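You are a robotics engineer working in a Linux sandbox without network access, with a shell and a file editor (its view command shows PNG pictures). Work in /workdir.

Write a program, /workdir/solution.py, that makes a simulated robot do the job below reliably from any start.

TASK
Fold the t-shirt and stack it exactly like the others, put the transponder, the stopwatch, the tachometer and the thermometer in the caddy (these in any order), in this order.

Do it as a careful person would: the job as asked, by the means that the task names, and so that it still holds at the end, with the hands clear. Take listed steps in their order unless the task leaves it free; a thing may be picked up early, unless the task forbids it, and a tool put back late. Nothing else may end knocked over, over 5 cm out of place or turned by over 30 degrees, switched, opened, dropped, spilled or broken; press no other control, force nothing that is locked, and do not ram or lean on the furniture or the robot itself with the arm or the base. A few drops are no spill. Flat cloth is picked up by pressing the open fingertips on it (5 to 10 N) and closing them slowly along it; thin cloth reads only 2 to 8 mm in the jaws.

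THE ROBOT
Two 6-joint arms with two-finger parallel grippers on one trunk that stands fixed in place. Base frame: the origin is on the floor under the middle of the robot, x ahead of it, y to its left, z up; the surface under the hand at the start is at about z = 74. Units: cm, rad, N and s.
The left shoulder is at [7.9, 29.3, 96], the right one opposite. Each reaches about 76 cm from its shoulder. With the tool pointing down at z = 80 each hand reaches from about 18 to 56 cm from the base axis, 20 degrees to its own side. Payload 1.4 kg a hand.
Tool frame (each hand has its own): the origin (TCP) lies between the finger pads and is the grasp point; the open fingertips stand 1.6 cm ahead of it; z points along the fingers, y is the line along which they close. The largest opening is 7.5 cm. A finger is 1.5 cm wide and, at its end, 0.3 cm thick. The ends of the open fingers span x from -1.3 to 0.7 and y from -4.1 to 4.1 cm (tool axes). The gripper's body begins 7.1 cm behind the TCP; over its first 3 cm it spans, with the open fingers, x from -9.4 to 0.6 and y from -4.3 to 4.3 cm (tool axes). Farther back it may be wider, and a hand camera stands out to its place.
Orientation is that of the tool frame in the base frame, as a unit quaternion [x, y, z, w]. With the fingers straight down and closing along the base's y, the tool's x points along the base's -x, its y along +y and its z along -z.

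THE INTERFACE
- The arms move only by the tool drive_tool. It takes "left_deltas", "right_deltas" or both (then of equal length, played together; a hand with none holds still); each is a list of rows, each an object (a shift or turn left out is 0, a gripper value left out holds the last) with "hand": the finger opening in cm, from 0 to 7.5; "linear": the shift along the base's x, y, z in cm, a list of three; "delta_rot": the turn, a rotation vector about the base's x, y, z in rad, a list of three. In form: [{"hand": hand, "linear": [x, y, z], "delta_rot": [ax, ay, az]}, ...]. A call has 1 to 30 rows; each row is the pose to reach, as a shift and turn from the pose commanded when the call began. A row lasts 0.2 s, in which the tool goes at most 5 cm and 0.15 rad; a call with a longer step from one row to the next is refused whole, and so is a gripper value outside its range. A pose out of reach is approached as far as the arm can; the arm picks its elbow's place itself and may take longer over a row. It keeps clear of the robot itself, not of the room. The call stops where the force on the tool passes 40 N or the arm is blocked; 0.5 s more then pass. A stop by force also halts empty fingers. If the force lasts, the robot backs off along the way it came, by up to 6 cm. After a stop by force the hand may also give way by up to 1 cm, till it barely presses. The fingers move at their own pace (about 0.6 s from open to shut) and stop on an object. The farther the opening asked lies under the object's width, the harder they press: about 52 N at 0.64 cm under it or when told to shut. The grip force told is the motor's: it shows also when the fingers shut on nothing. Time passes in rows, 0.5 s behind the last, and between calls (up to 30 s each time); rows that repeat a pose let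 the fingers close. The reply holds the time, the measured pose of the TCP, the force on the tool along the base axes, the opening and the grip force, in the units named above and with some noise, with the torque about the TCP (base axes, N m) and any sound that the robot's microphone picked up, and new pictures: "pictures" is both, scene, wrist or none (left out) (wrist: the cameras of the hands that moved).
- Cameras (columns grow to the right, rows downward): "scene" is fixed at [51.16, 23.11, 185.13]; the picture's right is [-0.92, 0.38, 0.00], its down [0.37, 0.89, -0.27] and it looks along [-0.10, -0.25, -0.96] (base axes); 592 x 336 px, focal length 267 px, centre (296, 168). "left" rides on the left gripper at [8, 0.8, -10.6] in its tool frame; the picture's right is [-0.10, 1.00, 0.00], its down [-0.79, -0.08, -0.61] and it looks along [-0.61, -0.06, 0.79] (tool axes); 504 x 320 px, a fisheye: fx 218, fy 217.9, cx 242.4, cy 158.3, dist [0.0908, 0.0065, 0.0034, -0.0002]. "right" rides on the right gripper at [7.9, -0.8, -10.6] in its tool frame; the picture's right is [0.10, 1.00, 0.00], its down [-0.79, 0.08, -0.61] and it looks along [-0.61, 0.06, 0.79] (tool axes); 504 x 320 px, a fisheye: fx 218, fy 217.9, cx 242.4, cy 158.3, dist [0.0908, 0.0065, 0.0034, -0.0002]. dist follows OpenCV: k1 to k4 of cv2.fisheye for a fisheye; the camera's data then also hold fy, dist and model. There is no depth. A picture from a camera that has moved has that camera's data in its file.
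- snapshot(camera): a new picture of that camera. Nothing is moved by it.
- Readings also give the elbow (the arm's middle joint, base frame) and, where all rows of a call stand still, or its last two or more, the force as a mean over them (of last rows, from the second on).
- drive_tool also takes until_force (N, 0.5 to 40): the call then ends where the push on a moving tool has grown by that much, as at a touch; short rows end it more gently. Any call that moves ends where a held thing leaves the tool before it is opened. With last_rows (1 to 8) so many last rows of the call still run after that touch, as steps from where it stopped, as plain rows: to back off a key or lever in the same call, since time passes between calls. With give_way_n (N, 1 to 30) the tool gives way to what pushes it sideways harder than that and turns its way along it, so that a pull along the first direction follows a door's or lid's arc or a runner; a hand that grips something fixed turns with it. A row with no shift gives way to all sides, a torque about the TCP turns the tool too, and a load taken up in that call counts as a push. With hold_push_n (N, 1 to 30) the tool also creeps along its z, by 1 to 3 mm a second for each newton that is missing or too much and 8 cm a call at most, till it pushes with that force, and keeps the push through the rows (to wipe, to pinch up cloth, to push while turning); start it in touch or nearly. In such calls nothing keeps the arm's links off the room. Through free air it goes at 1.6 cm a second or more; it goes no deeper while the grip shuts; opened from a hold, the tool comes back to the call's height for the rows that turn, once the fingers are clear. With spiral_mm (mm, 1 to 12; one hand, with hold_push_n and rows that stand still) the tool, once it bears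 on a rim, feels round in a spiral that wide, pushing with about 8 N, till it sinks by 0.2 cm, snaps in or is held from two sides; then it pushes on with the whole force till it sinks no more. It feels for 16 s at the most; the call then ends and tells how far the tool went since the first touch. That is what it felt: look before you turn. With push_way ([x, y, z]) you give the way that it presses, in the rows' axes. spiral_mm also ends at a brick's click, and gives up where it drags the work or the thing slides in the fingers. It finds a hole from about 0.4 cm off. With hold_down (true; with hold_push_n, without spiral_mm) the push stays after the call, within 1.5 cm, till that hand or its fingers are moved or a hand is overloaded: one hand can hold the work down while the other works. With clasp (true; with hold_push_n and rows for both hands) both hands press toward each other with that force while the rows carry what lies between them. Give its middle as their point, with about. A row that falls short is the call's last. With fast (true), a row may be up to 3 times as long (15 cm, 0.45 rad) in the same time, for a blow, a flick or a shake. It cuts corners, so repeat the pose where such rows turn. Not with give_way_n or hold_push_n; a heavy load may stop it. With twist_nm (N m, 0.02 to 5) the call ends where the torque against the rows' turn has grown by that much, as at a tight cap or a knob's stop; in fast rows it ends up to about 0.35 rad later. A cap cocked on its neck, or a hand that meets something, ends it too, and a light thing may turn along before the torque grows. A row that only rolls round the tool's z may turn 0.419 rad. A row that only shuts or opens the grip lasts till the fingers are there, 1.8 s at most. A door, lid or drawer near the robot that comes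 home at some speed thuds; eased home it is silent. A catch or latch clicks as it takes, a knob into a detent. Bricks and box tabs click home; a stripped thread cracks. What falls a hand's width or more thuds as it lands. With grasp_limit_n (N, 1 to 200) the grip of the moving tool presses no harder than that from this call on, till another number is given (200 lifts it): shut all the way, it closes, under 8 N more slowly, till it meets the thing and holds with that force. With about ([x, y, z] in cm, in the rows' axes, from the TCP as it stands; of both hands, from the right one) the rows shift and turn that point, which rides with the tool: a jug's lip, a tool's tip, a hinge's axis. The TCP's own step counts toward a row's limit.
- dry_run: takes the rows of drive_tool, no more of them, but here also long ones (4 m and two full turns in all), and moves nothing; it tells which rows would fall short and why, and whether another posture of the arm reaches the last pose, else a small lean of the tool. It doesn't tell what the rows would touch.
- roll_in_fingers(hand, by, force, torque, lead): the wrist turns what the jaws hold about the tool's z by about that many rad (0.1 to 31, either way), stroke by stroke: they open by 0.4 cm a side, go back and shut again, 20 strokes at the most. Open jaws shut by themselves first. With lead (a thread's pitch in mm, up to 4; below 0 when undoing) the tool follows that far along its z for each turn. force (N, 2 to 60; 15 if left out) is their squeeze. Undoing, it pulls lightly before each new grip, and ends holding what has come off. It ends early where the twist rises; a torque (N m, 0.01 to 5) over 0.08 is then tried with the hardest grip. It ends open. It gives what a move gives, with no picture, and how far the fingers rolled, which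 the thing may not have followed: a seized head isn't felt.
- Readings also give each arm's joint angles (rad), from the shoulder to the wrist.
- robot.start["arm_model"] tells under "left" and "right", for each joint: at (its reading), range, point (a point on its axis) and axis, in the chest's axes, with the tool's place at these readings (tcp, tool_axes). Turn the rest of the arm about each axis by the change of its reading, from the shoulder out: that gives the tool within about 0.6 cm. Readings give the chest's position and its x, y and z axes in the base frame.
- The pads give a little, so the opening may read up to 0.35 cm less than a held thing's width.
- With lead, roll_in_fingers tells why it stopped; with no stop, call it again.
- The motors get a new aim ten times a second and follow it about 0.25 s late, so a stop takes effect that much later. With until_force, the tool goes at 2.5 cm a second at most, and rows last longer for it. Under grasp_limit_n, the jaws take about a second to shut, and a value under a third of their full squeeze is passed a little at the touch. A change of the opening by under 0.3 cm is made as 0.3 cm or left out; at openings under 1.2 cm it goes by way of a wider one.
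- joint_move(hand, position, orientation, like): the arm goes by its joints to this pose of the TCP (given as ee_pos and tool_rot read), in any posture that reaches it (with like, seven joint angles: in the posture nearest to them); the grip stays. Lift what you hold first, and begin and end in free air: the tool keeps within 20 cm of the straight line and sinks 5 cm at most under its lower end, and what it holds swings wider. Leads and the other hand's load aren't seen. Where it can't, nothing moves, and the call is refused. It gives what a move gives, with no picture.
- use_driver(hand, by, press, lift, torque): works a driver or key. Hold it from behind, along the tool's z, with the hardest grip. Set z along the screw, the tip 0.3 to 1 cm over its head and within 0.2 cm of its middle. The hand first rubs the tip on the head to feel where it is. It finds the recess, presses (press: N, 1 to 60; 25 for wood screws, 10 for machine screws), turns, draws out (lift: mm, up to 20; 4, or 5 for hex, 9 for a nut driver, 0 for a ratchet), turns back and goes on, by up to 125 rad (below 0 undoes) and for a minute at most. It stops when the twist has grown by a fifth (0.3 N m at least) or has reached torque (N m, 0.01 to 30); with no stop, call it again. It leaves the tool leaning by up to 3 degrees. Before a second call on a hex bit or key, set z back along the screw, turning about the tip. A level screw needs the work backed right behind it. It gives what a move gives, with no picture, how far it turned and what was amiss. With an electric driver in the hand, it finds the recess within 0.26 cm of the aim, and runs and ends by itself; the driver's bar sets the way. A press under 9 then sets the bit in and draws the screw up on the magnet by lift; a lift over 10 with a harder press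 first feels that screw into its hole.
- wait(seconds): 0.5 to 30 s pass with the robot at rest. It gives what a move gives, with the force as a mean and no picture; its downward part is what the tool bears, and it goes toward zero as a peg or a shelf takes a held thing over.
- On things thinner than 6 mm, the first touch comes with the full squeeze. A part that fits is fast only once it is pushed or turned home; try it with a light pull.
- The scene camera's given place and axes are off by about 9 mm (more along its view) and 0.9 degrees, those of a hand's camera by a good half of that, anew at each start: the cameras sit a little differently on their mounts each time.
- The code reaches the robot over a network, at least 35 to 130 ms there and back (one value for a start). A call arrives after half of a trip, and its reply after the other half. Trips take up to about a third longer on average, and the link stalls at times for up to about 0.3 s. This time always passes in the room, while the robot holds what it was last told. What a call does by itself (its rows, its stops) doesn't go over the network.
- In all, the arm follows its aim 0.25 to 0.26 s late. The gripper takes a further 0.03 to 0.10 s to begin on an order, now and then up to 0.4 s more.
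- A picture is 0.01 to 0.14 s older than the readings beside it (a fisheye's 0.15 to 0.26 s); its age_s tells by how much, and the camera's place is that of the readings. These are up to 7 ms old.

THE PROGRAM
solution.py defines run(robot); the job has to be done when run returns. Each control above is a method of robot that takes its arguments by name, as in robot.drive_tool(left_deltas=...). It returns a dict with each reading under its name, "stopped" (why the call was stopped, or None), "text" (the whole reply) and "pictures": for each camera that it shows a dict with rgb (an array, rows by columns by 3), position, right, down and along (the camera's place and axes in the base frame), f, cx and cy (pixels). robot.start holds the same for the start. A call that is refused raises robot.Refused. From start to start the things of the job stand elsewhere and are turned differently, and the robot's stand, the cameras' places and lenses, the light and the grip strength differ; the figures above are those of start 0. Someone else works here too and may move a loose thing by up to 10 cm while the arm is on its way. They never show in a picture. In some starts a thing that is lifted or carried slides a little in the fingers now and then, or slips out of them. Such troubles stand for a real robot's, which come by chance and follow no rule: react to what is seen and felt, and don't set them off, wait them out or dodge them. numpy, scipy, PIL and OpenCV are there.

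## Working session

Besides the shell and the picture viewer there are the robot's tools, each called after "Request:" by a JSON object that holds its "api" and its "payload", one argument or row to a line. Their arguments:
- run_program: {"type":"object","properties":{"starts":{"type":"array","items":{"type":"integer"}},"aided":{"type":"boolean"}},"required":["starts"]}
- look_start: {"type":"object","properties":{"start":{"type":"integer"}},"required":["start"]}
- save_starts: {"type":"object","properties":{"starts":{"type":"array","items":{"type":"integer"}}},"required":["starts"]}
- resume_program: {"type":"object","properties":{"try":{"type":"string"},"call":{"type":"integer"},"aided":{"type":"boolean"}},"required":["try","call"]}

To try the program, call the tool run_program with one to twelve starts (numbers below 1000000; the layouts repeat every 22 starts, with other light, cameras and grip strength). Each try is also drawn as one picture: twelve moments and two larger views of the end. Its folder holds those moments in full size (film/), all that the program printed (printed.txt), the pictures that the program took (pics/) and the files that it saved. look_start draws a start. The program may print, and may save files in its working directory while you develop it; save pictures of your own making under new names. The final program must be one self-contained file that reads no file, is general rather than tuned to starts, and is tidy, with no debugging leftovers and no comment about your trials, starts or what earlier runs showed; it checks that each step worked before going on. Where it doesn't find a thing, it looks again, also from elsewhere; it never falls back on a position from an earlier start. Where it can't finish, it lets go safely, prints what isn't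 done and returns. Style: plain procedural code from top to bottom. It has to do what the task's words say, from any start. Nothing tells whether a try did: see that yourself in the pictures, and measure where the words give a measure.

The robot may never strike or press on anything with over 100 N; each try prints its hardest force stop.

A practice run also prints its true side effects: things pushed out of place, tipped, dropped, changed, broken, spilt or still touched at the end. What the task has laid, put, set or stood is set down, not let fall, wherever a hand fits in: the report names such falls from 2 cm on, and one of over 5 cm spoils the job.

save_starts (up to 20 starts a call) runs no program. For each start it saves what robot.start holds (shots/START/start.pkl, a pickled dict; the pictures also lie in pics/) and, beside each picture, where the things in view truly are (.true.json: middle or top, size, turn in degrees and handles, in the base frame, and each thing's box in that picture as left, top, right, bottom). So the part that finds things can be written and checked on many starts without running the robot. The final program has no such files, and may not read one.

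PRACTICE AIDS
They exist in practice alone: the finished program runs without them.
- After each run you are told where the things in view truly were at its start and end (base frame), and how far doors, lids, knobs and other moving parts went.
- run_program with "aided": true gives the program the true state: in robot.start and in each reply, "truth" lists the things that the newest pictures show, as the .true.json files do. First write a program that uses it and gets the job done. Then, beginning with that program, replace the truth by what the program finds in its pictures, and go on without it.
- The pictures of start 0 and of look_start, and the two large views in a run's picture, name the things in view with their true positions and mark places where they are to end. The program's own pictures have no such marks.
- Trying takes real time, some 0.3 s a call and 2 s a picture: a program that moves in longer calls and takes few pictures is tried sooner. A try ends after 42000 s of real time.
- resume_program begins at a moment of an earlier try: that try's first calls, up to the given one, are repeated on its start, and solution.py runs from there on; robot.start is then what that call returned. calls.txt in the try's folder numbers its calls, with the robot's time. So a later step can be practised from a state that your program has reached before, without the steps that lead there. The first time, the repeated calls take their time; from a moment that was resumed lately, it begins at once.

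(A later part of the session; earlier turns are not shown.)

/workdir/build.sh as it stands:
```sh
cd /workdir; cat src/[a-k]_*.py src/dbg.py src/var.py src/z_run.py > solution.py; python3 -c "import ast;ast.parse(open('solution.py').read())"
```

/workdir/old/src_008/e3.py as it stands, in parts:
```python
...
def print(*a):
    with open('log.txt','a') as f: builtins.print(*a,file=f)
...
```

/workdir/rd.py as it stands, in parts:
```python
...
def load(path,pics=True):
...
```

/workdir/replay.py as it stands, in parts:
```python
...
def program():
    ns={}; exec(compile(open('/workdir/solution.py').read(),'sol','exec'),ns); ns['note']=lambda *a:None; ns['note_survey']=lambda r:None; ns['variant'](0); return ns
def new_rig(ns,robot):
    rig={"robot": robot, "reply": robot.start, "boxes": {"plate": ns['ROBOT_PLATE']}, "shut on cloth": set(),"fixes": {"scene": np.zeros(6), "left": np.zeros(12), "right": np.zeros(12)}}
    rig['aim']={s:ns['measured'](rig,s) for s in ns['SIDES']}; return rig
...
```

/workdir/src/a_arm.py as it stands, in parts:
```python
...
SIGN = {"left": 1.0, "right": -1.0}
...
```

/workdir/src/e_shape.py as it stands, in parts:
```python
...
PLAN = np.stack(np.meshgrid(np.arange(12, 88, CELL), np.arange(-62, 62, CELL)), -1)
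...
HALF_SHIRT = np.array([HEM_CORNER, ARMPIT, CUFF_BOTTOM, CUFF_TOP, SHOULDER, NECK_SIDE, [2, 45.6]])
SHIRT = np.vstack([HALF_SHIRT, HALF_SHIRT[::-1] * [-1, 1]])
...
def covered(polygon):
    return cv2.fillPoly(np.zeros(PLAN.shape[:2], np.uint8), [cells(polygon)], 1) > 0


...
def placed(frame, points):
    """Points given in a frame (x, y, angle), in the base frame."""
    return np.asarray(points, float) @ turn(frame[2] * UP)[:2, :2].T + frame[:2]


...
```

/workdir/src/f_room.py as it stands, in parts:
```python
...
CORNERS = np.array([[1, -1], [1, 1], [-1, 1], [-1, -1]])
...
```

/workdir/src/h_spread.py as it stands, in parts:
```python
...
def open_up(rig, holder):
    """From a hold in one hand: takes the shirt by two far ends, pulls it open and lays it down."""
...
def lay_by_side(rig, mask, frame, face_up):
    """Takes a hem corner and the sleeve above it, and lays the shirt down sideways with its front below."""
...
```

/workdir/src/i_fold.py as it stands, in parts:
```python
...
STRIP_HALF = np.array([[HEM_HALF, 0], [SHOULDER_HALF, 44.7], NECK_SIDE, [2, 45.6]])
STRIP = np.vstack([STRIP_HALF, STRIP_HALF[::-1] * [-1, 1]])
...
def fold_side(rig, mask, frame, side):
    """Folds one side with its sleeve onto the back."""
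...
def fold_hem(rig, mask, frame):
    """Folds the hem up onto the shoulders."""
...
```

```bash
cd /workdir && cat src/h_spread.py src/i_fold.py src/z_run.py src/dbg.py src/var.py
```

```text
# ---------------------------------------------------------------- spreading the shirt

HANG_Z = 135.0
CHEST_X = 44.5
# Where a side of the flat shirt is gripped, and outside points that lie nearest to those places.
SIDE_GRIPS = np.array([[13.9, 2.0], [21.0, 36.2]])
SIDE_TARGETS = np.array([[23.0, -7.0], [25.0, 42.5]])


def watch_pose(rig, side):
    return pose_at(side, [33, rig["middle"] + 23 * SIGN[side], 98], -0.7 * SIGN[side], 0.9)


def hanging_length(picture, top):
    """How far the cloth in a hand's picture hangs down below the point top."""
    mask = morph(colour_mask(cv2.blur(balanced(picture), (3, 3)), "cloth"), cv2.MORPH_OPEN, 1)
    eye, forward, lengths = picture["position"], unit((top - picture["position"]) * [1, 1, 0]), [25]
    for patch in patches(mask, 60):
        d = rays(picture, pixels_of(patch))
        points = eye + d * ((top - eye) @ forward / np.maximum(d @ forward, 0.01))[:, None]
        if np.median(np.linalg.norm(points[:, :2] - top[:2], axis=1)) < 11:
            lengths.append(top[2] - points[:, 2].min())
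    return min(max(lengths), 54)


def sharpest_corner(rig, mask, rank):
    """A place where the cloth's edge juts out; far ones come first, since they hung free when it was laid."""
    outline = outline_of(mask)
    fullness = cv2.filter2D(mask.astype(np.float32), -1, disc(5 / CELL) / disc(5 / CELL).sum())
    score = (0.004 * outline[:, 0] + 0.01 * np.minimum(np.linalg.norm(outline - PLAN[mask].mean(0), axis=1), 14)
             - np.maximum(value_at(fullness, outline), 0.25)
             - 0.1 * np.maximum(4 - box_gaps(rig["boxes"].values(), [at_height(p, TABLE) for p in outline]), 0))
    for _ in range(rank):
        score[np.linalg.norm(outline - outline[score.argmax()], axis=1) < 7] -= 1
    return outline[score.argmax()]


def pick_up_corner(rig, mask, rank):
    """One hand takes a corner of the heap. Gives that hand, or None."""
    spot = edge_spot(mask, sharpest_corner(rig, mask, rank), bite=3.2)
    plans = {s: plan_pinch(rig, {s: spot}, {}) for s in SIDES}
    side = min(SIDES, key=lambda s: plans[s][1])
    return side if pinch(rig, {side: spot}, plans[side][0], 5.5) else None


def take_far_end(rig, holder):
    """The holder hangs the shirt up and trails its end over the table, where the other hand takes it.

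    Gives the length of cloth between the hands, or None."""
    taker = OTHER[holder]
    top, away = np.array([47, rig["middle"] + 7 * SIGN[taker], HANG_Z]), np.array([0, SIGN[holder], 0])
    rising = at_height((rig["aim"][holder][0] * 2 + top) / 3, max(rig["aim"][holder][0][2], TABLE + 26))
    drive(rig, stage({holder: pose_at(holder, rising), taker: parked(rig, taker)}),
          stage({holder: pose_at(holder, top), taker: watch_pose(rig, taker)}, {taker: 7}, hold=2))
    if holding(rig) != [holder]:
        return None
    length = hanging_length(take_picture(rig, taker), fingertip(measured(rig, holder)))
    note("LENGTH", round(length, 1), brief())
    end = at_height(top + 30 * away, TABLE + max(length - 19, 8))
    drive(rig, stage({holder: pose_at(holder, at_height(top + away, TABLE + length + 2))}),
          stage({holder: pose_at(holder, end, -0.8 * SIGN[holder])}, step=4))
    mask = shirt_mask(rig, take_picture(rig, "scene"))[0]
    if mask is None or holding(rig) != [holder]:
        return None
    spots = {taker: edge_spot(mask, end - 200 * away, bite=3.2)}
    return length - 2.5 if pinch(rig, spots, plan_pinch(rig, spots, {})[0], 5.5) else None


def lay_out(rig, ends, drops, travel, yaws, final_yaws, run):
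    """The path on which the hanging shirt is trailed onto the table, till the fingertips are at their ends."""
    path = []
    for share, extra, lead in ((1, (run, 3), 0), (1, (-4, -4), 0), (0.5, (-1, 0), 0.2), (0, (5, 5.5), 0.4),
                               (0, (0, 1.3), 0.5)):
        path.append({})
        for s in SIDES:
            point = (at_height(ends[s], TABLE + share * drops[s] + extra[1])
                     - (share * drops[s] + extra[0]) * level(travel))
            point[0] = np.clip(point[0], 22, 73)
            path[-1][s] = held(point, yaws[s] if share else final_yaws[s], travel, lead)
    return path


def open_up(rig, holder):
    """From a hold in one hand: takes the shirt by two far ends, pulls it open and lays it down."""
    for last in (False, False, True):
        span = take_far_end(rig, holder)
        if span is None:
            return put_down(rig)
        taker = OTHER[holder]
        lifted = {taker: held([47, rig["middle"] + (span - 25) * SIGN[taker], TABLE + 32], -SIGN[taker]),
                  holder: held([47, rig["middle"] + 21 * SIGN[holder], TABLE + 32], -SIGN[holder])}
        if span > 43 or last:
            break
        glide(rig, [lifted], 4.8)
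        let_go(rig, [holder], [0, 6 * SIGN[holder], 0])
        holder = taker
    yaws = {s: -1.2 * SIGN[s] for s in SIDES}
    paths = [lay_out(rig, {s: [26, rig["middle"] + SIGN[s] * width / 2] for s in SIDES}, {s: 32 for s in SIDES},
                     np.pi, yaws, yaws, 9) for width in (span, min(span, 43))]
    if glide(rig, [lifted] + paths[0][:3] + paths[1][3:], 4.4):
        return let_go(rig)
    return put_down(rig)


def clearances(rig, frame):
    """How far each point round the flat shirt is from the things beside it."""
    points = np.pad(placed(frame, SHIRT_RIM[0][::3]), ((0, 0), (0, 1)), constant_values=TABLE - 9)
    return box_gaps([box for name, box in rig["boxes"].items() if name != "plate"], points)


def roles(frame):
    """For a shirt that lies sideways: the hand at its hem, the hand at its collar, and the sign of its near side."""
    return ("left", "right", 1) if np.cos(frame[2]) < 0 else ("right", "left", -1)


def awkwardness(rig, frame):
    """How badly a flat shirt lies for being folded: too close to other things, or too far to reach."""
    hem_hand, collar_hand, near = roles(frame)
    reaches = ((collar_hand, (7.5, 2.5), 56), (hem_hand, (-7.5, 42.5), 66), (hem_hand, (8, 42), 55),
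               (collar_hand, (-21, 36), 60), (hem_hand, (-14, 2), 57))
    return (sum(max(np.linalg.norm(placed(frame, [near * u, v]) - ARM_BASE[s][:2]) - easy, 0) ** 2
                for s, (u, v), easy in reaches) / 10 + (np.maximum(2.5 - clearances(rig, frame), 0) ** 2).sum() / 4
            + 40 * np.sin(frame[2]) ** 2 + max(23 - placed(frame, SIDE_GRIPS * [near, 1])[:, 0].min(), 0) ** 2)


def best_place(rig, facing):
    """The frame, about this angle, in which the flat shirt lies best."""
    frames = [np.append([CHEST_X, rig["middle"] + y] - placed([0, 0, angle], [0, 36]) * [1, 0.65], angle)
              for y in np.arange(-9, 9.1, 0.75) for angle in facing + np.arange(-0.24, 0.25, 0.06)]
    return min(frames, key=lambda frame: awkwardness(rig, frame))


def lay_by_side(rig, mask, frame, face_up):
    """Takes a hem corner and the sleeve above it, and lays the shirt down sideways with its front below."""
    options = []
    for side, goal in itertools.product((1, -1), rig["places"]):
        hands, mirror = roles(goal)[:2], np.array([side, 1])
        spots = {s: edge_spot(mask, target) for s, target in zip(hands, placed(frame, SIDE_TARGETS * mirror))}
        points = np.array([spots[s][0][:2] for s in hands])
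        laid_side = -side if face_up else side
        ends = placed(goal, SIDE_GRIPS * [laid_side, 1])
        twist = wrapped(angle_of(ends[1] - ends[0]) - angle_of(points[1] - points[0]))
        doubt = np.linalg.norm(points - placed(frame, SIDE_GRIPS * mirror), axis=1).sum()
        options.append((0.2 * doubt + 0.2 * twist ** 2 + 0.05 * awkwardness(rig, goal) + 9 * max(abs(twist) - 2.1, 0),
                        spots, dict(zip(hands, ends)), twist, goal[2] + np.pi * (laid_side < 0)))
    options = sorted(options, key=lambda option: option[0])[:2]
    plans = [plan_pinch(rig, option[1], {s: option[3] for s in SIDES}) for option in options]
    note("SIDE OPTIONS", [(round(o[0], 2), round(o[3], 2), round(o[4], 2), round(p[1], 2)) for o, p in zip(options, plans)])
    (_, spots, ends, twist, travel), (plan, _) = min(zip(options, plans), key=lambda both: both[0][0] + both[1][1])
    if not pinch(rig, spots, plan):
        return None
    slack = {s: (yaw_of(plan[s]) + twist - travel) % np.pi - np.pi / 2 for s in SIDES}
    yaws = {s: yaw_of(plan[s]) + twist - slack[s] for s in SIDES}
    drops = dict(zip(spots, (DROP, DROP + RISE)))
    path = lay_out(rig, ends, drops, travel, yaws, {s: yaws[s] + slack[s] * (1 - 2 * face_up) for s in SIDES}, 5)
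    middle = (spots["left"][0] + spots["right"][0]) / 2
    lift = []
    for share, height in ((0, 0.15), (0.35, 0.45), (0.7, 0.75), (1, 1.03)):
        centre = middle + share * (np.array([CHEST_X, (ends["left"][1] + ends["right"][1]) / 2, TABLE]) - middle)
        lift.append({s: held(centre + turn(share * twist * UP) @ (spots[s][0] - middle) + height * drops[s] * UP,
                             yaw_of(plan[s]) + share * (twist - slack[s])) for s in SIDES})
    if glide(rig, lift + path, 4.4):
        return let_go(rig)
    return put_down(rig)


def lies_flat(rig, mask, frame):
    """Whether the body and the shoulders lie spread, and where they can be folded."""
    body = covered(placed(frame, np.column_stack([np.clip(SHIRT[:, 0], -14, 14), SHIRT[:, 1]])))
    whole = covered(placed(frame, SHIRT))
    missing = [area_of(morph(part, cv2.MORPH_ERODE, 1.3 / CELL) & ~mask) for part in (body, whole)]
    note("FLAT missing", missing, "outside", area_of(mask & ~morph(whole, cv2.MORPH_DILATE, 1.5 / CELL)), "awkward", round(awkwardness(rig, frame), 1))
    return (missing[0] < 10 and missing[1] < 70 and area_of(mask & ~morph(whole, cv2.MORPH_DILATE, 1.5 / CELL)) < 25
            and awkwardness(rig, frame) < min(awkwardness(rig, place) for place in rig["places"]) + 25)


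def spread_shirt(rig):
    """Works on the shirt till it lies flat and face down. Gives its mask and frame."""
    rig["places"], misses = [best_place(rig, facing) for facing in (0, np.pi)], 0
    note("PLACES", [(p.round(2).tolist(), round(awkwardness(rig, p), 1), round(clearances(rig, p).min(), 1)) for p in rig["places"]])
    for _ in range(14):
        mask, white = look_at_shirt(rig)
        frame, agreement = match_shirt(mask)
        face_up = area_of(white & (np.linalg.norm(PLAN - placed(frame, PRINT_MIDDLE), axis=2) < 9)) > 8
        note_match(frame, agreement, mask, white, face_up)
        if agreement.mean() < 0.3 or area_of(mask) < 850:
            holder = pick_up_corner(rig, mask, misses % 3)
            misses += holder is None
            if holder:
                open_up(rig, holder)
        elif face_up or not lies_flat(rig, mask, frame):
            lay_by_side(rig, mask, frame, face_up)
        else:
            return mask, frame
    raise GivenUp("the shirt could not be spread flat")


# ---------------------------------------------------------------- folding and stacking the shirt

HEM_HALF, SHOULDER_HALF = 9.8, 11.0
STRIP_HALF = np.array([[HEM_HALF, 0], [SHOULDER_HALF, 44.7], NECK_SIDE, [2, 45.6]])
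STRIP = np.vstack([STRIP_HALF, STRIP_HALF[::-1] * [-1, 1]])


def fold_over(rig, spots, distances, travel, landing):
    """Pinches the spots and carries them on arcs, each over its distance along travel. True if nothing slipped."""
    def mirrored(yaw):
        return -2 * ((yaw - travel) % np.pi - np.pi / 2)

    plan, cost = plan_pinch(rig, spots, {s: mirrored(spots[s][1] + np.pi / 2) for s in spots})
    note("FOLD", {s: round(d, 1) for s, d in distances.items()}, "cost", round(cost, 2))
    if not pinch(rig, spots, plan):
        return False
    path = []
    for t in np.linspace(0, 1, 7)[1:]:
        arc = (1 - np.cos(np.pi * t)) / 2 * level(travel) + 0.41 * np.sin(np.pi * t) * UP
        path.append({s: held(spots[s][0] + distances[s] * arc + landing * np.sqrt(t) * UP,
                             yaw_of(plan[s]) + t * mirrored(yaw_of(plan[s])), travel, 0.6 * t) for s in spots})
    done = glide(rig, path)
    let_go(rig, list(spots), level(travel))
    return done


def trued(mask, frame, shape):
    """The frame of this shape refitted so that it runs from the middle of the hem to the middle of the neck."""
    model, edge, ends = rim(shape), rim(outline_of(mask)), []
    for v, part in ((0, model[0][:, 1] < 14), (NECK_SIDE[1], model[0][:, 1] > 38)):
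        ends.append(placed(refined([a[part] for a in model], edge, frame, (2, 1.5, 1, 1))[0], [0, v]))
    angle = angle_of(ends[1] - ends[0]) - np.pi / 2
    return np.append(ends[1] - placed([0, 0, angle], [0, NECK_SIDE[1]]), angle)


def fold_side(rig, mask, frame, side):
    """Folds one side with its sleeve onto the back."""
    travel = frame[2] + np.pi * (side > 0)
    hem, sleeve = placed(frame, SIDE_TARGETS * [side, 1])
    spots = dict(zip(roles(frame), (edge_spot(mask, hem, travel, 3.4), edge_spot(mask, sleeve, travel + 0.6 * side))))
    distances = {}
    for s, (point, _) in spots.items():
        u, v = seen_from(frame, point)
        distances[s] = max(2 * (side * u - np.interp(v, STRIP_HALF[:2, 1], STRIP_HALF[:2, 0])) - 0.3, 3)
    return fold_over(rig, spots, distances, travel, 1.8)


def half_width(mask, frame, side):
    """How far the cloth reaches to one side of the frame's middle line, in bands from the hem to the shoulders."""
    u, v = seen_from(frame, outline_of(mask)).T
    return np.array([np.max(side * u[np.abs(v - band) < 3], initial=0) for band in (4, 10, 16, 22, 28, 34, 40)])


def fold_hem(rig, mask, frame):
    """Folds the hem up onto the shoulders."""
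    hem_hand, collar_hand, near = roles(frame)
    travel = frame[2] + np.pi / 2
    spots = {s: edge_spot(mask, placed(frame, [u, -3]), travel) for s, u in ((collar_hand, 7.5 * near),
                                                                           (hem_hand, -7.5 * near))}
    return fold_over(rig, spots, {s: 45.3 - BITE - seen_from(frame, spots[s][0])[1] for s in spots}, travel, 2.8)


def stack_packet(rig, mask, frame):
    """Takes the folded shirt by both shoulders and lays it, front up, on the pile."""
    hem_hand, collar_hand, near = roles(frame)
    pile = np.array(rig["boxes"]["pile"])
    u, v = seen_from(frame, outline_of(mask)).T
    crease, neck = np.percentile(v, [6, 99])
    middle, grip_line = np.percentile(u, [8, 92]).mean(), neck - 4.8
    spots = {s: (at_height(placed(frame, [middle + across, grip_line]), TABLE), frame[2] - np.pi / 2)
             for s, across in ((hem_hand, GRIP_HALF * near), (collar_hand, -GRIP_HALF * near))}
    twist = wrapped(pile[2] + np.pi / 2 - frame[2])
    plan, cost = plan_pinch(rig, spots, {s: twist for s in SIDES}, 6)
    note("STACK length", round(neck - crease, 1), "width", np.percentile(u, [8, 92]), "cost", round(cost, 2))
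    if not pinch(rig, spots, plan, 6):
        return False
    drop, half = grip_line - crease, (neck - crease) / 2
    slack = {s: (yaw_of(plan[s]) - frame[2] + np.pi / 2) % np.pi - np.pi / 2 for s in SIDES}
    arms = {s: spots[s][0] - (spots["left"][0] + spots["right"][0]) / 2 for s in SIDES}

    def both(centre, z, share, lying, lead=0.0):
        return {s: held(at_height(centre, z) + turn(share * twist * UP) @ arms[s],
                        yaw_of(plan[s]) + share * twist + (lying - 1) * slack[s], pile[2], lead) for s in SIDES}

    above, edge, high = placed(frame, [middle, crease + 5]), placed(pile, [-half, 0]), PILE_TOP + drop + 4.5
    edge[0] = max(edge[0], NEAREST)
    carry = [both(placed(frame, [middle, grip_line - 3]), TABLE + 9, 0, 0.7), both(above, TABLE + drop + 1, 0, 0),
             both(0.8 * above + 0.2 * edge, high, 0.35, 0), both(0.45 * above + 0.55 * edge, high, 0.8, 0),
             both(edge + [2, 0], high, 1, 0)]
    lay = [both(edge, PILE_TOP + drop + 1.5, 1, 0), both(placed(pile, [2.5 - half, 0]), PILE_TOP + drop - 2.5, 1, 0),
           both(placed(pile, [0.5 * drop - half, 0]), PILE_TOP + 0.5 * drop + 2, 1, -0.5, 0.5 * LEAD),
           both(placed(pile, [drop - 3 - half, 0]), PILE_TOP + 5, 1, -1, LEAD),
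           both(placed(pile, [drop - half, 0]), PILE_TOP + 2, 1, -1, LEAD)]
    if not (glide(rig, carry, 3.5) and drive(rig, stage(hands={s: 0 for s in SIDES}, hold=1), pictures="both") and glide(rig, lay, 2.5)):
        put_down(rig)
        return False
    peek(rig)
    let_go(rig)
    return True


def fold_shirt(rig):
    mask, frame = spread_shirt(rig)
    frame, near = trued(mask, frame, SHIRT), roles(frame)[2]
    for side in (-near, near):
        for _ in range(2):
            fold_side(rig, mask, frame, side)
            mask = look_at_shirt(rig)[0]
            note("HALF", side, half_width(mask, frame, side))
            if half_width(mask, frame, side).max() < 15:
                break
    frame = trued(mask, frame, STRIP)
    fold_hem(rig, mask, frame)
    mask = look_at_shirt(rig)[0]
    stack_packet(rig, mask, frame)
    overview(rig)
    final_look(rig)


def run(robot):
    robot = spy(robot)
    rig = {"robot": robot, "reply": robot.start, "boxes": {"plate": ROBOT_PLATE}, "shut on cloth": set(),
           "fixes": {"scene": np.zeros(6), "left": np.zeros(12), "right": np.zeros(12)}}
    rig["aim"] = {s: measured(rig, s) for s in SIDES}
    try:
        survey(rig)
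        if MODE == "survey":
            look_at_shirt(rig)
            return
        fold_shirt(rig)
    except GivenUp as reason:
        print("Not done:", reason)

import builtins, pickle, time, types, traceback, zlib
np.set_printoptions(precision=1, suppress=True, linewidth=170, legacy='1.25')
DBG = dict(t0=time.time(), n=0, truth=None)
def note(*a):
    with open('log.txt', 'a') as f: builtins.print(*a, file=f)
def spy(robot):
    DBG['start'] = robot.start; variant(layout_id(robot) if robot.start.get('truth') else 0)
    def wrap(name):
        def call(**k):
            r = getattr(robot, name)(**k); DBG['n'] += 1
            who = '/'.join(f.name for f in traceback.extract_stack()[:-1] if f.filename == spy.__code__.co_filename and f.name not in ('run', 'drive', 'main', 'fold_shirt', 'raw_picture', 'take_picture', '<dictcomp>', '<listcomp>'))
            extra = [l[:170] for l in r['text'].split('\n') if not l.startswith(('left_', 'right_', 'chest', 't:', 'stops so')) and 'joints allow' not in l]
            line = f"#{DBG['n']} t={r.get('t')} real={time.time()-DBG['t0']:.0f} {who}"
            for s in SIDES:
                if s + '_deltas' in k:
                    line += f" {s[0].upper()}{np.array(r[s+'_ee_pos'])} F{np.array(r[s+'_ft_force']).round().astype(int)} g{r[s+'_finger_gap']}/{r[s+'_finger_force']:.0f}"
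            note(line, ' !! ' + str(extra) if extra and name != 'snapshot' else '')
            for x in r.get('truth') or []:
                if 'own_corners' in x and x['name'].startswith('orange') and r['pictures']: DBG['truth'] = x
            save(dict(r, who=who, n=DBG['n'], args=k)); DBG['last'] = r
            if r.get('t'): DBG['t'] = r['t']
            if name == 'snapshot' and k['camera'] == 'scene' and time.time() - DBG['t0'] > REAL_LIMIT - 1500 * ('spread' in who) and 'stack' not in who and 'final' not in who: raise GivenUp('time')
            return r
        return call
    def save(r):
        r = dict(r, pictures={c: dict(p, rgb=cv2.imencode('.png', p['rgb'], [cv2.IMWRITE_PNG_COMPRESSION, 1])[1]) for c, p in r['pictures'].items()})
        with open('log.pkl', 'ab') as f: pickle.dump(r, f)
    save(dict(robot.start, who='start', n=0, args={}))
    return types.SimpleNamespace(start=robot.start, Refused=robot.Refused, **{n: wrap(n) for n in ('drive_tool', 'snapshot', 'wait', 'dry_run', 'joint_move')})

LAYOUTS={0: {'transponder': [40.1, 29.0], 'stopwatch': [51.9, 40.1], 'tachometer': [40.3, 39.9], 'thermometer': [63.9, 26.0]}, 1: {'transponder': [51.3, 25.2], 'stopwatch': [44.9, 30.3], 'tachometer': [53.6, 36.7], 'thermometer': [60.6, 24.1]}, 2: {'transponder': [43.2, 30.4], 'stopwatch': [44.0, 40.7], 'tachometer': [52.8, 39.0], 'thermometer': [61.3, 30.1]}, 3: {'transponder': [44.0, 33.5], 'stopwatch': [55.4, 50.1], 'tachometer': [51.2, 43.2], 'thermometer': [59.4, 32.2]}, 4: {'transponder': [64.3, 21.9], 'stopwatch': [55.1, 39.6], 'tachometer': [42.2, 31.2], 'thermometer': [48.8, 25.7]}, 5: {'transponder': [46.2, 33.2], 'stopwatch': [59.9, 41.8], 'tachometer': [47.4, 55.3], 'thermometer': [57.7, 32.3]}, 6: {'transponder': [43.4, 28.9], 'stopwatch': [53.9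, 34.3], 'tachometer': [62.2, 32.8], 'thermometer': [51.7, 26.2]}, 7: {'transponder': [41.6, 33.4], 'stopwatch': [50.6, 48.0], 'tachometer': [49.7, 37.9], 'thermometer': [53.9, 29.7]}, 8: {'transponder': [53.3, 21.9], 'stopwatch': [47.3, 41.0], 'tachometer': [47.1, 32.0], 'thermometer': [62.6, 22.6]}, 9: {'transponder': [47.8, 36.0], 'stopwatch': [43.4, 45.5], 'tachometer': [43.8, 53.5], 'thermometer': [61.8, 34.0]}, 10: {'transponder': [43.1, 40.7], 'stopwatch': [44.0, 50.7], 'tachometer': [66.4, 47.5], 'thermometer': [52.1, 35.9]}, 11: {'transponder': [51.3, 21.9], 'stopwatch': [69.4, 28.3], 'tachometer': [43.7, 43.1], 'thermometer': [59.5, 22.5]}, 12: {'transponder': [45.9, 30.0], 'stopwatch': [44.7, 37.9], 'tachometer': [66.9, 32.7], 'thermometer': [53.4, 23.9]}, 13: {'transponder': [41.9, 23.9], 'stopwatch': [52.1, 37.2], 'tachometer': [65.7, 27.5], 'thermometer': [48.0, 23.3]}, 14: {'transponder': [56.2, 19.4], 'stopwatch': [47.8, 42.8], 'tachometer': [51.5, 33.6], 'thermometer': [61.8, 23.6]}, 15: {'transponder': [42.2, 29.0], 'stopwatch': [47.4, 44.8], 'tachometer': [57.9, 39.3], 'thermometer': [49.7, 28.8]}, 16: {'transponder': [44.6, 36.3], 'stopwatch': [62.5, 38.0], 'tachometer': [42.8, 50.6], 'thermometer': [52.1, 33.4]}, 17: {'transponder': [47.2, 23.6], 'stopwatch': [52.3, 41.1], 'tachometer': [55.1, 31.9], 'thermometer': [56.5, 19.5]}, 18: {'transponder': [45.7, 36.2], 'stopwatch': [46.4, 50.7], 'tachometer': [63.7, 41.1], 'thermometer': [62.3, 32.1]}, 19: {'transponder': [47.6, 34.7], 'stopwatch': [43.3, 43.0], 'tachometer': [55.9, 48.2], 'thermometer': [58.5, 35.2]}, 20: {'transponder': [44.9, 24.9], 'stopwatch': [68.3, 37.4], 'tachometer': [44.5, 34.4], 'thermometer': [53.0, 24.9]}, 21: {'transponder': [48.0, 25.8], 'stopwatch': [56.1, 42.5], 'tachometer':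 [50.1, 33.9], 'thermometer': [68.3, 23.1]}}
def layout_id(robot):
    T={x['name']:x for x in robot.start['truth']}
    return min(LAYOUTS,key=lambda i:np.mean([np.linalg.norm(np.subtract(T[n]['centre'][:2],p)) for n,p in LAYOUTS[i].items() if n in T]))
def brief():
    t=DBG['truth']
    return t and ' '.join(f"{n}{np.array(p)}" for n,p in zip('ABCDN',t['own_corners']+[t['neck']]))+f" top {t['top_z']} open {t['lies_open']}"

def note_survey(rig):
    T={x['name']:x for x in (DBG['start'].get('truth') or [])[::-1]}
    for n,b in rig['boxes'].items():
        t=T.get({'pile':'folded club t-shirt'}.get(n,n))
        if n!='plate': note('BOX',n,np.array(b),t and ('err',np.array(b[:2])-t['centre'][:2],round((np.degrees(b[2])-t['yaw']+45)%90-45,1)))
def note_match(frame,agreement,mask,white,face_up):
    note('MATCH',frame.round(2).tolist(),'agree',round(agreement.mean(),2),'area',area_of(mask),'white',area_of(white),face_up)
def peek(rig):
    for c in ('scene','left','right'): raw_picture(rig,c)
def final_look(rig):
    raw_picture(rig,'scene'); p=rig['boxes']['pile']; note('END',DBG['truth'],[x for x in DBG['last'].get('truth') or [] if x['name'].startswith('folded')])
    drive(rig,stage({'right':pose_at('right',[p[0]-5,p[1],101],0,-0.15)},{'right':7.5},hold=1)); raw_picture(rig,'right')
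MODE='survey'; REAL_LIMIT=6000
def variant(i):
    global DROP,RISE,GRIP_HALF,NEAREST,LEAD
    DROP=41; RISE=(6,2)[i%2]; GRIP_HALF=8; NEAREST=19.5; LEAD=(0.6,1.0)[i//2%2]
    note('VARIANT',i,'rise',RISE,'lead',LEAD)
```

```bash
cd /workdir && cat fake.py t5.py replay.py rd.py ds.py lay.py view4.py view5.py
```

```text
# kinematic stand-in for the robot: checks step limits and reach of a program's rows
import pickle,json,numpy as np
from scipy.spatial.transform import Rotation
class Refused(Exception): pass
class Fake:
    Refused=Refused
    def __init__(s,ns,start=0):
        s.ns=ns; s.start=pickle.load(open(f'/workdir/shots/{start}/start.pkl','rb'))
        s.start['truth']=json.load(open(f'/workdir/shots/{start}/pics/000_scene.true.json'))['things']; s.r=dict(s.start)
    def drive_tool(s,**k):
        r=dict(s.r,text='',pictures={}); tr={}
        for side in ('left','right'):
            p=np.array(r[side+'_ee_pos']); R=Rotation.from_quat(r[side+'_tool_rot']); a=(p,R); tr[side]=[(p,R.as_matrix())]
            for row in k.get(side+'_deltas',[]):
                b=(p+row['linear'],Rotation.from_rotvec(row['delta_rot'])*R); f=3 if k.get('fast') else 1
                assert np.linalg.norm(b[0]-a[0])<=5*f and (b[1]*a[1].inv()).magnitude()<=.15*f,'step'
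                m=s.ns['joints_for'](side,b[0],b[1].as_matrix())
                if m[1]<0: print('REACH',side,b[0],m[0].round(2).tolist())
                a=b; tr[side].append((b[0],b[1].as_matrix()))
                if 'hand' in row: r[side+'_finger_gap']=max(row['hand'],0.3)
            r[side+'_ee_pos']=a[0].tolist(); r[side+'_tool_rot']=a[1].as_quat().tolist()
        n=max(len(v) for v in tr.values()); r['t']=round(r['t']+0.2*n+0.4,1)
        g=min(s.ns['arm_gap']({x:v[min(i,len(v)-1)] for x,v in tr.items()}) for i in range(n))
        if g<3.5: print('GAP',round(g,1),r['t'],[f.name for f in __import__('traceback').extract_stack()[3:-3]])
        s.r=r; return r
    def snapshot(s,camera): return dict(s.r,pictures={camera:s.start['pictures'][camera]})
    def wait(s,seconds): return s.r
import sys,time; sys.path.insert(0,'/workdir')
import numpy as np,pickle
from fake import Fake
ns={}; exec(compile(open('/workdir/solution.py').read(),'sol','exec'),ns)
look0=ns['look']
for st in range(12):
    print('--',st); f=Fake(ns,st); m=1 if st//2%2 else -1; ch=st//4%2
    def tl(rig,side):
        top=ns['hang_point'](rig); h=ns['bearing'](side,top)
        ns['drive'](rig,ns['stage']({side:ns['within_reach'](side,top-46*ns['UP'],ns['tool_axes'](h,1.05))})); return True
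    def look(rig,tag):
        y=rig['middle']; far=rig['aim']['left'][0][0]>45; P=None
        if tag=='diagonal': P=[[28,m*22],[52,-m*2],[28,-m*22],[55,m*8],[48,-m*8]]
        if tag=='hem': P=[[64,17*m],[64,-17*m],[28,-25*m],[28,25*m],[22,0]] if far else [[22,17*m],[22,-17*m],[58,-25*m],[58,25*m],[64,0]]
        if tag=='sideways': P=[[30,m*19],[64,m*19],[72,-m*17],[22,-m*17],[47,-m*23]] if far else [[63,m*19],[29,m*19],[21,-m*17],[71,-m*17],[46,-m*23]]
        if tag=='cross fold': P=[[46,-22] if st%2 else [23,0]]*5
        if P:
            P=[[a,b+y,74] for a,b in P]
            if ch: P=[P[1],P[0],P[3],P[2],P[4]]
            ns['DBG']['truth']=dict(own_corners=P[:4],neck=P[4],centre=np.mean(P,0),top_z=75,lies_open=0.8)
        return look0(rig,tag)
    ns['take_lowest_point']=tl; ns['look']=look
    f.r.pop('truth'); t=time.time()
    ns['run'](f); print(f.r['t'],round(time.time()-t,1))
# replays a log's replies to the program (pictures and readings), for checking perception offline
import sys; sys.path.insert(0,'/workdir')
from rd import *
class End(Exception): pass
class Replay:
    Refused=End
    def __init__(s,L): s.L=L; s.i=0; s.start=L[0]
    def nxt(s,**k):
        s.i+=1
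        if s.i>=len(s.L): raise End
        return s.L[s.i]
    drive_tool=snapshot=wait=nxt
def program():
    ns={}; exec(compile(open('/workdir/solution.py').read(),'sol','exec'),ns); ns['note']=lambda *a:None; ns['note_survey']=lambda r:None; ns['variant'](0); return ns
def new_rig(ns,robot):
    rig={"robot": robot, "reply": robot.start, "boxes": {"plate": ns['ROBOT_PLATE']}, "shut on cloth": set(),"fixes": {"scene": np.zeros(6), "left": np.zeros(12), "right": np.zeros(12)}}
    rig['aim']={s:ns['measured'](rig,s) for s in ns['SIDES']}; return rig
def surveyed(ns,L):
    rig=new_rig(ns,Replay(L)); pics=[]; rp=ns['raw_picture']
    ns['raw_picture']=lambda r,c:(pics.append(rp(r,c)),pics[-1])[1]
    try: ns['survey'](rig)
    except (End,ns['GivenUp']) as e: print('ended',e)
    ns['raw_picture']=rp; return rig,pics
import pickle,cv2,numpy as np
def load(path,pics=True):
    out=[]
    with open(path+'/log.pkl','rb') as f:
        while True:
            try: r=pickle.load(f)
            except EOFError: break
            if pics:
                for p in r['pictures'].values(): p['rgb']=cv2.imdecode(p['rgb'],cv2.IMREAD_UNCHANGED)
            out.append(r)
    return out
def shirt(r):
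    for x in r.get('truth') or []:
        if 'own_corners' in x and x['name'].startswith('orange'): return x
# dataset of laid states: scene pictures with a fix from the true places of items
import glob,re,pickle,sys
from rd import *
ns={}
exec(''.join(open(f'/workdir/src/{f}.py').read() for f in ('a_arm','b_move','c_cam','d_cal')),ns); globals().update({k:v for k,v in ns.items() if not k.startswith('__')})
def truefix(pics,truth):
    T={x['name']:x for x in truth[::-1]}; P=[];U=[]
    pl=T['folded club t-shirt']; a=np.radians(pl['yaw']+90)
    marks={n:np.r_[T[n]['centre'][:2],74+MARK_HEIGHT[n]] for n in INSTRUMENTS if n in T and n!='tachometer'}
    marks['print']=np.r_[pl['centre'][:2],78]-5.3*level(a)
    for p in pics:
        for n,m in marks.items():
            o=find_mark(p,n,m,6)
            if o is not None: P.append(m);U.append(project(p,mark_place(n,o)))
    if not P: return np.zeros(6)
    f=lambda x:np.r_[x[:3]/.7,x[3:]/.01,((project(moved_camera(pics[0],x),P)-U)/.7).ravel()]
    return optimize.least_squares(f,np.zeros(6),loss='soft_l1').x
if __name__=='__main__':
  out=[]
  for d in sorted(glob.glob('runs/00[78]_start*'),key=lambda d:(d[5:8],int(d.split('start')[1]))):
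    L=load(d); R=[r for r in L if 'scene' in r['pictures']]
    fix=truefix([r['pictures']['scene'] for r in R[:1]+[r for r in R if 'look' in r['who']][:1]],L[0]['truth'])
    pile=[x for x in L[0]['truth'] if x['name'].startswith('folded')][0]
    for r in R:
        t=shirt(r)
        if t and t['top_z']<86 and r['n']>0 and r.get('left_ee_pos',[0,30])[1]>24 and r.get('right_ee_pos',[0,-30])[1]<-24:
            out.append(dict(tag=f"{d[6:8]}.{d.split('start')[1]}#{r['n']}",pic=moved_camera(r['pictures']['scene'],fix),truth=t,pile=pile,all=L[0]['truth']))
  pickle.dump(out,open('v/ds.pkl','wb')); print([o['tag'] for o in out])
import json,pickle,numpy as np
def things(s): return json.load(open(f'/workdir/shots/{s}/pics/000_scene.true.json'))['things']
if __name__=='__main__':
  for s in range(22):
    T=things(s); D={x['name']:x for x in T[::-1]}
    P=[x for x in T if x['name'].startswith('folded')]
    p=np.array(P[0]['centre']); b=[x for x in T if 'basket' in x['name']]
    it=min((D[n]['centre'] for n in ('transponder','stopwatch','tachometer','thermometer') if n in D),key=lambda c:c[1])
    a=np.radians(P[0]['yaw']+90); e=np.array([np.cos(a),np.sin(a)]); l=np.array([-e[1],e[0]])
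    g=p[:2]+8*e+8.5*l
    print(s,'pile',p[:2],P[0]['yaw'],'low',P[1]['centre'][:2],P[1]['yaw'],'caddy',D['caddy']['centre'][:2],D['caddy'].get('yaw'),'free',round(p[1]+11,1),round(D['caddy']['centre'][1]-8,1),'item',it[:2],'rL',round(np.hypot(g[0]-6,g[1]-30),1),b and (b[0]['centre'][:2],b[0]['size'],b[0]['yaw']))
  print(D['caddy'],D['tachometer'],[x['name'] for x in T])
from view2 import *
from rd import *
import re
# view4.py run cols k who-regex starts...
ims=[]
for s in map(int,sys.argv[5:]):
    log=load(f'runs/{sys.argv[1]}_start{s}')
    for i,r in enumerate(log):
        if 'scene' in r['pictures'] and re.search(sys.argv[4],r['who']):
            im,to=top(r['pictures']['scene'],k=float(sys.argv[3]),x0=12,x1=78,y0=-35,y1=35); t=shirt(r)
            if t:
              for n,p in zip('ABCDN',t['own_corners']+[t['neck']]): cv2.putText(im,n,to(np.array(p)),0,0.4,(255,255,0))
            cv2.putText(im,f"{s} #{i}",(3,15),0,0.5,(0,255,255)); ims.append(im)
c=int(sys.argv[2]); ims+=[0*ims[0]]*(-len(ims)%c)
cv2.imwrite('v/s.png',np.vstack([np.hstack(ims[i:i+c]) for i in range(0,len(ims),c)]))
from rd import *
import sys
# view5.py run cols width start:n+cam ...   (cam l r s)
ims=[];L={};W=int(sys.argv[3])
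for a in sys.argv[4:]:
    s,b=a.split(':'); log=L.get(s) or L.setdefault(s,load(f'runs/{sys.argv[1]}_start{s}'))
    for x in b.split(','):
        p=log[int(x[:-1])]['pictures'].get(dict(l='left',r='right',s='scene')[x[-1]])
        if p is None: print('none',s,x); continue
        im=cv2.resize(p['rgb'][:,:,::-1],(W,int(W*.635))); cv2.putText(im,f"{s}:{x}",(3,15),0,0.5,(0,255,255)); ims.append(im)
c=int(sys.argv[2]); ims+=[0*ims[0]]*(-len(ims)%c)
cv2.imwrite('v/s.png',np.vstack([np.hstack(ims[i:i+c]) for i in range(0,len(ims),c)]))
```

```bash
cd /workdir && cat runs/009_start4/log.txt | cut -c1-220; ls runs/009_start4 runs/009_start4/film; cat shots/4/pics/000_scene.true.json | head -c 3500
```

```text
VARIANT 4 rise 6 lead 0.6
#1 t=1.5 real=3 survey/overview L[ 21.2  14.2 102.8] F[ 0  1 -1] g0.0/44 R[ 21.1 -13.8 102.9] F[1 1 0] g0.0/39 
#2 t=None real=4 survey 
#3 t=4.5 real=10 survey L[ 41.   23.3 100.1] F[-2  1  0] g0.0/45 R[ 26.3 -42.4 103. ] F[ 0  2 -1] g0.0/39 
#4 t=None real=11 survey 
#5 t=None real=13 survey 
#6 t=7.3 real=19 survey L[57.5 22.8 87.5] F[-9  1 -1] g0.0/44 R[ 26.6 -39.7  90.1] F[0 0 1] g0.0/39 
#7 t=None real=21 survey 
#8 t=None real=23 survey 
#9 t=10.8 real=30 survey L[51.9 19.3 88.1] F[-6  0 -1] g0.0/44 R[ 29.5 -37.5  93.8] F[0 0 0] g0.0/39 
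#10 t=None real=31 survey 
#11 t=None real=32 survey 
#12 t=15.6 real=41 survey L[39.2 25.2 97.9] F[1 0 1] g0.0/44 R[ 38.6 -20.7  99.2] F[-1 -1 -1] g0.0/39 
#13 t=None real=43 survey 
#14 t=None real=44 survey 
BOX transponder [65.1 20.9  0.7  1.6  1.3 76. ] ('err', array([ 0.8, -1. ]), 6.8)
BOX stopwatch [55.9 38.3  0.1  2.2  2.1 76. ] ('err', array([ 0.8, -1.3]), -2.3)
BOX tachometer [42.9 29.4  1.3  1.9  1.4 76. ] ('err', array([ 0.7, -1.8]), -6.8)
BOX thermometer [49.4 24.7  1.   2.8  1.4 76. ] ('err', array([ 0.6, -1. ]), 0.8)
BOX pile [ 29.8 -43.7   0.1  12.2  10.8  78.1] ('err', array([-0.3, -0.9]), 4.3)
BOX caddy [29.  31.3 -0.   8.   8.  77.5] ('err', array([ 0.8, -0.4]), -0.2)
BOX basket [ 61.6 -40.6   1.3  10.9  14.4  82.4] None
BOX beyond the things [ 50.   68.3   0.   60.   20.  200. ] None
#15 t=21.2 real=61 look_at_shirt L[ 22.   35.1 101. ] F[3 0 1] g0.0/44 R[ 22.1 -45.6 101. ] F[ 0  1 -2] g0.0/39 
#16 t=None real=62 look_at_shirt 
LOOK A[ 45.2 -11.5  74.2] B[42.2 -7.1 74.2] C[43.   6.3 74.1] D[50.3 -6.1 74.5] N[44.7 -1.3 79.8] top 85.9 open 0.16
runs/009_start4:
calls.txt
film
film.png
log.pkl
log.txt
pics
printed.txt
solution.py

runs/009_start4/film:
00_0s.png
01_2s.png
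02_2s.png
03_7s.png
04_7s.png
05_16s.png
06_16s.png
07_21s.png
08_21s.png
09_21s.png
10_21s.png
11_22s.png
{"time_s": 0.0, "things": [{"name": "orange club t-shirt", "centre": [44.0, -4.7, 77.7], "corners": [[53.7, -4.6, 80.6], [41.9, 7.7, 75.0], [33.3, -4.9, 74.3], [46.0, -14.6, 75.4]], "top_z": 85.9, "own_corners": [[45.2, -11.5, 74.2], [42.2, -7.1, 74.2], [43.0, 6.3, 74.1], [50.3, -6.1, 74.5]], "lies_open": 0.16, "neck": [44.7, -1.3, 79.8], "box": [280, 149, 332, 203]}, {"name": "transponder", "centre": [64.3, 21.9, 74.8], "size": [3.4, 2.6, 1.7], "yaw": -147.0, "tilt": 0, "foot_top_z": [74.0, 75.7], "box": [361, 125, 371, 134]}, {"name": "race caddy", "top": [28.2, 31.7, 74.4], "size": [15.4, 15.4], "yaw": -90.0}, {"name": "stopwatch", "centre": [55.1, 39.6, 74.8], "size": [4.8, 5.2, 1.7], "yaw": -80.0, "tilt": 0, "foot_top_z": [74.0, 75.7], "box": [345, 86, 357, 96]}, {"name": "tachometer", "centre": [42.2, 31.2, 74.9], "size": [3.4, 6.4, 1.9], "yaw": -6.0, "tilt": 0, "foot_top_z": [74.0, 75.9], "box": [313, 94, 325, 109]}, {"name": "thermometer", "centre": [48.8, 25.7, 74.9], "size": [2.8, 6.4, 1.8], "yaw": -32.0, "tilt": 0, "foot_top_z": [74.0, 75.8], "box": [325, 109, 338, 122]}, {"name": "caddy", "centre": [28.2, 31.7, 75.7], "size": [16.0, 16.0, 3.5], "yaw": -90.0, "tilt": 0, "foot_top_z": [74.0, 77.5], "box": [266, 73, 309, 113]}, {"name": "folded club t-shirt", "centre": [30.1, -42.8, 77.1], "size": [21.5, 24.4, 2.1], "yaw": -89.0, "tilt": 0, "foot_top_z": [76.1, 78.1], "box": [206, 237, 282, 307]}, {"name": "folded club t-shirt", "centre": [29.9, -43.6, 75.0], "size": [21.5, 24.4, 2.1], "yaw": -91.0, "tilt": 0, "foot_top_z": [73.8, 76.2], "box": [206, 269, 266, 308]}]}
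```

```bash
cd /workdir && cat > fake.py <<'EOF'
# kinematic stand-in for the robot: checks step limits, reach and clearances of a program's rows
import pickle,json,numpy as np,traceback
from scipy.spatial.transform import Rotation
class Refused(Exception): pass
class Fake:
    Refused=Refused
    def __init__(s,ns,start=0):
        s.ns=ns; s.start=pickle.load(open(f'/workdir/shots/{start}/start.pkl','rb'))
        s.start['truth']=json.load(open(f'/workdir/shots/{start}/pics/000_scene.true.json'))['things']; s.r=dict(s.start); s.rig=None; s.rows=[]
    def drive_tool(s,**k):
        ns=s.ns; r=dict(s.r,text='',pictures={},stopped=None); tr={}
        who='/'.join(f.name for f in traceback.extract_stack()[:-1] if f.filename=='sol' and f.name not in('drive','fold_shirt','spread_shirt'))
        worst=(0,)
        for side in ('left','right'):
            p=np.array(r[side+'_ee_pos']); R=Rotation.from_quat(r[side+'_tool_rot']); a=(p,R); tr[side]=[(p,R.as_matrix())]
            for row in k.get(side+'_deltas',[]):
                b=(p+row['linear'],Rotation.from_rotvec(row['delta_rot'])*R); f=3 if k.get('fast') else 1
                assert np.linalg.norm(b[0]-a[0])<=5*f and (b[1]*a[1].inv()).magnitude()<=.15*f,'step '+who
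                m=ns['joints_for'](side,b[0],b[1].as_matrix())
                if m[1]<worst[0]: worst=(round(m[1],2),side,b[0],m[0].round(2).tolist())
                a=b; tr[side].append((b[0],b[1].as_matrix()))
                if 'hand' in row: r[side+'_finger_gap']=max(row['hand'],0.3)
            r[side+'_ee_pos']=a[0].tolist(); r[side+'_tool_rot']=a[1].as_quat().tolist()
        if worst[0]<0: print('   REACH',*worst,who)
        n=max(len(v) for v in tr.values()); r['t']=round(r['t']+0.2*n+0.4,1)
        B=[{x:ns['arm_balls'](x,v[min(i,len(v)-1)]) for x,v in tr.items()} for i in range(n)]
        g=min(ns['arm_gap'](b) for b in B)
        if g<3.0: print('   GAP',round(g,1),who)
        if s.rig:
            g=min((ns['room_gap'](dict(boxes={nm:bx}),b[x]),nm,x) for b in B for x in b if x+'_deltas' in k for nm,bx in s.rig['boxes'].items())
            if g[0]<0: print('   ROOM',round(g[0],1),*g[1:],who)
        s.rows.append((who,tr)); s.r=r; return r
    def snapshot(s,camera): return dict(s.r,pictures={camera:s.start['pictures'][camera]})
    def wait(s,seconds): return s.r
def true_rig(ns,st):
    from replay import new_rig
    f=Fake(ns,st); rig=new_rig(ns,f); f.rig=rig; T={}
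    for k in (st,st+22,st-22):
        try:
            for c in ('scene','left','right'):
                for x in json.load(open(f'/workdir/shots/{k}/pics/000_{c}.true.json'))['things']: T.setdefault(x['name'],x)
        except FileNotFoundError: pass
    for n,x in T.items():
        if 'foot_top_z' in x:
            n={'folded club t-shirt':'pile'}.get(n,'basket' if 'basket' in n else n)
            rig['boxes'][n]=(*x['centre'][:2],np.radians(x['yaw']+90),x['size'][1]/2,x['size'][0]/2,x['foot_top_z'][1])
    B=rig['boxes']; outermost=max(b[1]+max(b[3:5]) for n,b in B.items() if n!='plate')
    B['beyond the things']=(50,max(outermost+2,B['caddy'][1]+17)+20,0,60,20,200)
    rig['middle']=(B['pile'][1]+10.3+B['caddy'][1]-8)/2
    return f,rig
EOF
cat > t6.py <<'EOF'
import sys,time; sys.path.insert(0,'/workdir')
import numpy as np,pickle
from fake import *
from replay import program
ns=program(); globals().update({k:v for k,v in ns.items() if not k.startswith('__')})
V='-v' in sys.argv
if V: ns['note']=print
ns['peek']=ns['final_look']=lambda r:None
ns['take_picture']=lambda r,c:None; ns['hanging_length']=lambda p,t:48
def poly(fr,P): return covered(placed(fr,np.array(P,float)))
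for st in map(int,[a for a in sys.argv[1:] if a!='-v']):
    f,rig=true_rig(ns,st); rng=np.random.default_rng(st); y=rig['middle']; ns['variant'](st)
    S=dict(mask=np.linalg.norm(PLAN-[44,y],axis=2)<11,white=np.zeros(PLAN.shape[:2],bool),n=0)
    print('--',st,'middle',round(y,1))
    def sm(rig,p):
        if rig['shut on cloth']:
            h=list(rig['shut on cloth'])[0]; return poly(np.array([47,y,0]),[[-6,-14*SIGN[h]],[6,-14*SIGN[h]],[6,20*SIGN[h]],[-6,20*SIGN[h]]]),None
        return S['mask'],S['white']
    ns['shirt_mask']=sm
    def ou(rig,h):
        open_up(rig,h); a=rng.choice([-1,1])*rng.uniform(.5,1)+np.pi*rng.integers(2); fr=np.r_[[42,y]-placed([0,0,a],[0,24]),a]
        S['mask']=poly(fr,SHIRT); S['white']=poly(fr,CORNERS*4+[0,29])&bool(rng.integers(2))
    def lbs(rig,m,fr,up):
        lay_by_side(rig,m,fr,up); fr=rig['places'][int(rng.integers(2))]; S['fr']=fr; S['mask']=poly(fr,SHIRT); S['white']=S['white']&False
    def fs(rig,m,fr,side):
        fold_side(rig,m,fr,side); S['n']+=1
        S['mask']=poly(S['fr'],STRIP if S['n']>1 else np.vstack([STRIP_HALF*[side,1],HALF_SHIRT[::-1]*[-side,1]]))
    def fh(rig,m,fr):
        fold_hem(rig,m,fr); P=STRIP.copy(); P[:,1]=np.maximum(P[:,1],23); S['mask']=poly(S['fr'],P)
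    ns.update(open_up=ou,lay_by_side=lbs,fold_side=fs,fold_hem=fh)
    t=time.time(); ns['fold_shirt'](rig); print('   sim',f.r['t'],'cpu',round(time.time()-t,1))
EOF
sed -i 's/^HEM_HALF, SHOULDER_HALF = .*/HEM_HALF, SHOULDER_HALF = 9.6, 10.7/' src/i_fold.py; sh build.sh; python3 t6.py -v 4
```

```text
VARIANT 4 rise 6 lead 0.6
-- 4 middle -4.4
PLACES [([40.19, -24.63, -0.12], 2.6, 1.8), ([44.5, 21.25, 3.14], 3.7, 1.3)]
LOOK None
MATCH [53.24, -38.45, 0.62] agree 0.11 area 379.375 white 0.0 False
PINCH {'left': (array([51.5, -2.8]), -2.96, [0.11, -0.39, -0.91], -1.3)}
LENGTH 48 None
PINCH {'right': (array([ 47. , -15.3]), 1.57, [-0.0, 0.0, -1.0], -0.0)}
LOOK None
MATCH [25.54, 13.11, 3.9] agree 0.98 area 1701.9375 white 66.375 True
SIDE OPTIONS [(0.29, -0.34, 6.28, 17.56), (0.53, -1.17, 3.14, 1.95)]
PINCH {'left': (array([37., 21.]), -1.57, [-0.39, 0.01, -0.92], 0.01), 'right': (array([65.7,  1.3]), 2.93, [0.51, 0.59, -0.63], 0.97)}
   ROOM -1.3 thermometer left lay_by_side/pinch
   ROOM -0.8 beyond the things right lay_by_side/glide
LOOK None
MATCH [44.5, 21.22, 3.14] agree 0.99 area 1710.3125 white 0.0 False
FLAT missing [0.0, 0.0] outside 0.0 awkward 3.7
FOLD {'left': 7.5, 'right': 21.1} cost 0.46
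PINCH {'left': (array([58.1, 18.7]), -3.14, [0.05, -0.01, -1.0], -4.58), 'right': (array([ 65.7, -14.8]), -3.74, [0.42, 0.46, -0.79], 0.86)}
   ROOM -0.3 transponder left fold_side/fold_over/pinch
LOOK None
HALF -1 [ 9.7  9.8 10.  10.2 10.3 10.5 10.7]
FOLD {'left': 7.5, 'right': 21.1} cost 0.53
PINCH {'left': (array([30.9, 18.7]), 0.0, [-0.0, 0.02, -1.0], -1.55), 'right': (array([ 23.3, -14.8]), 0.6, [-0.42, 0.56, -0.71], -4.14)}
LOOK None
HALF 1 [ 9.8  9.8 10.  10.3 10.3 10.5 10.8]
FOLD {'right': 40.0, 'left': 40.0} cost 2.83
PINCH {'right': (array([38.2, 18.7]), -1.57, [0.64, 0.18, -0.75], 0.0), 'left': (array([50.8, 18.7]), -1.57, [-0.09, -0.14, -0.99], -0.31)}
   GAP 0.7 fold_hem/fold_over/pinch
LOOK None
STACK length 23.9 width [-10.4  10.4] cost 2.77
PINCH {'left': (array([ 36.5, -20.9]), -4.71, [0.54, -0.3, -0.79], -0.14), 'right': (array([ 52.5, -20.9]), -4.71, [-0.05, 0.1, -0.99], 0.04)}
   GAP 0.6 stack_packet/pinch
   sim 117.2 cpu 4.9
```

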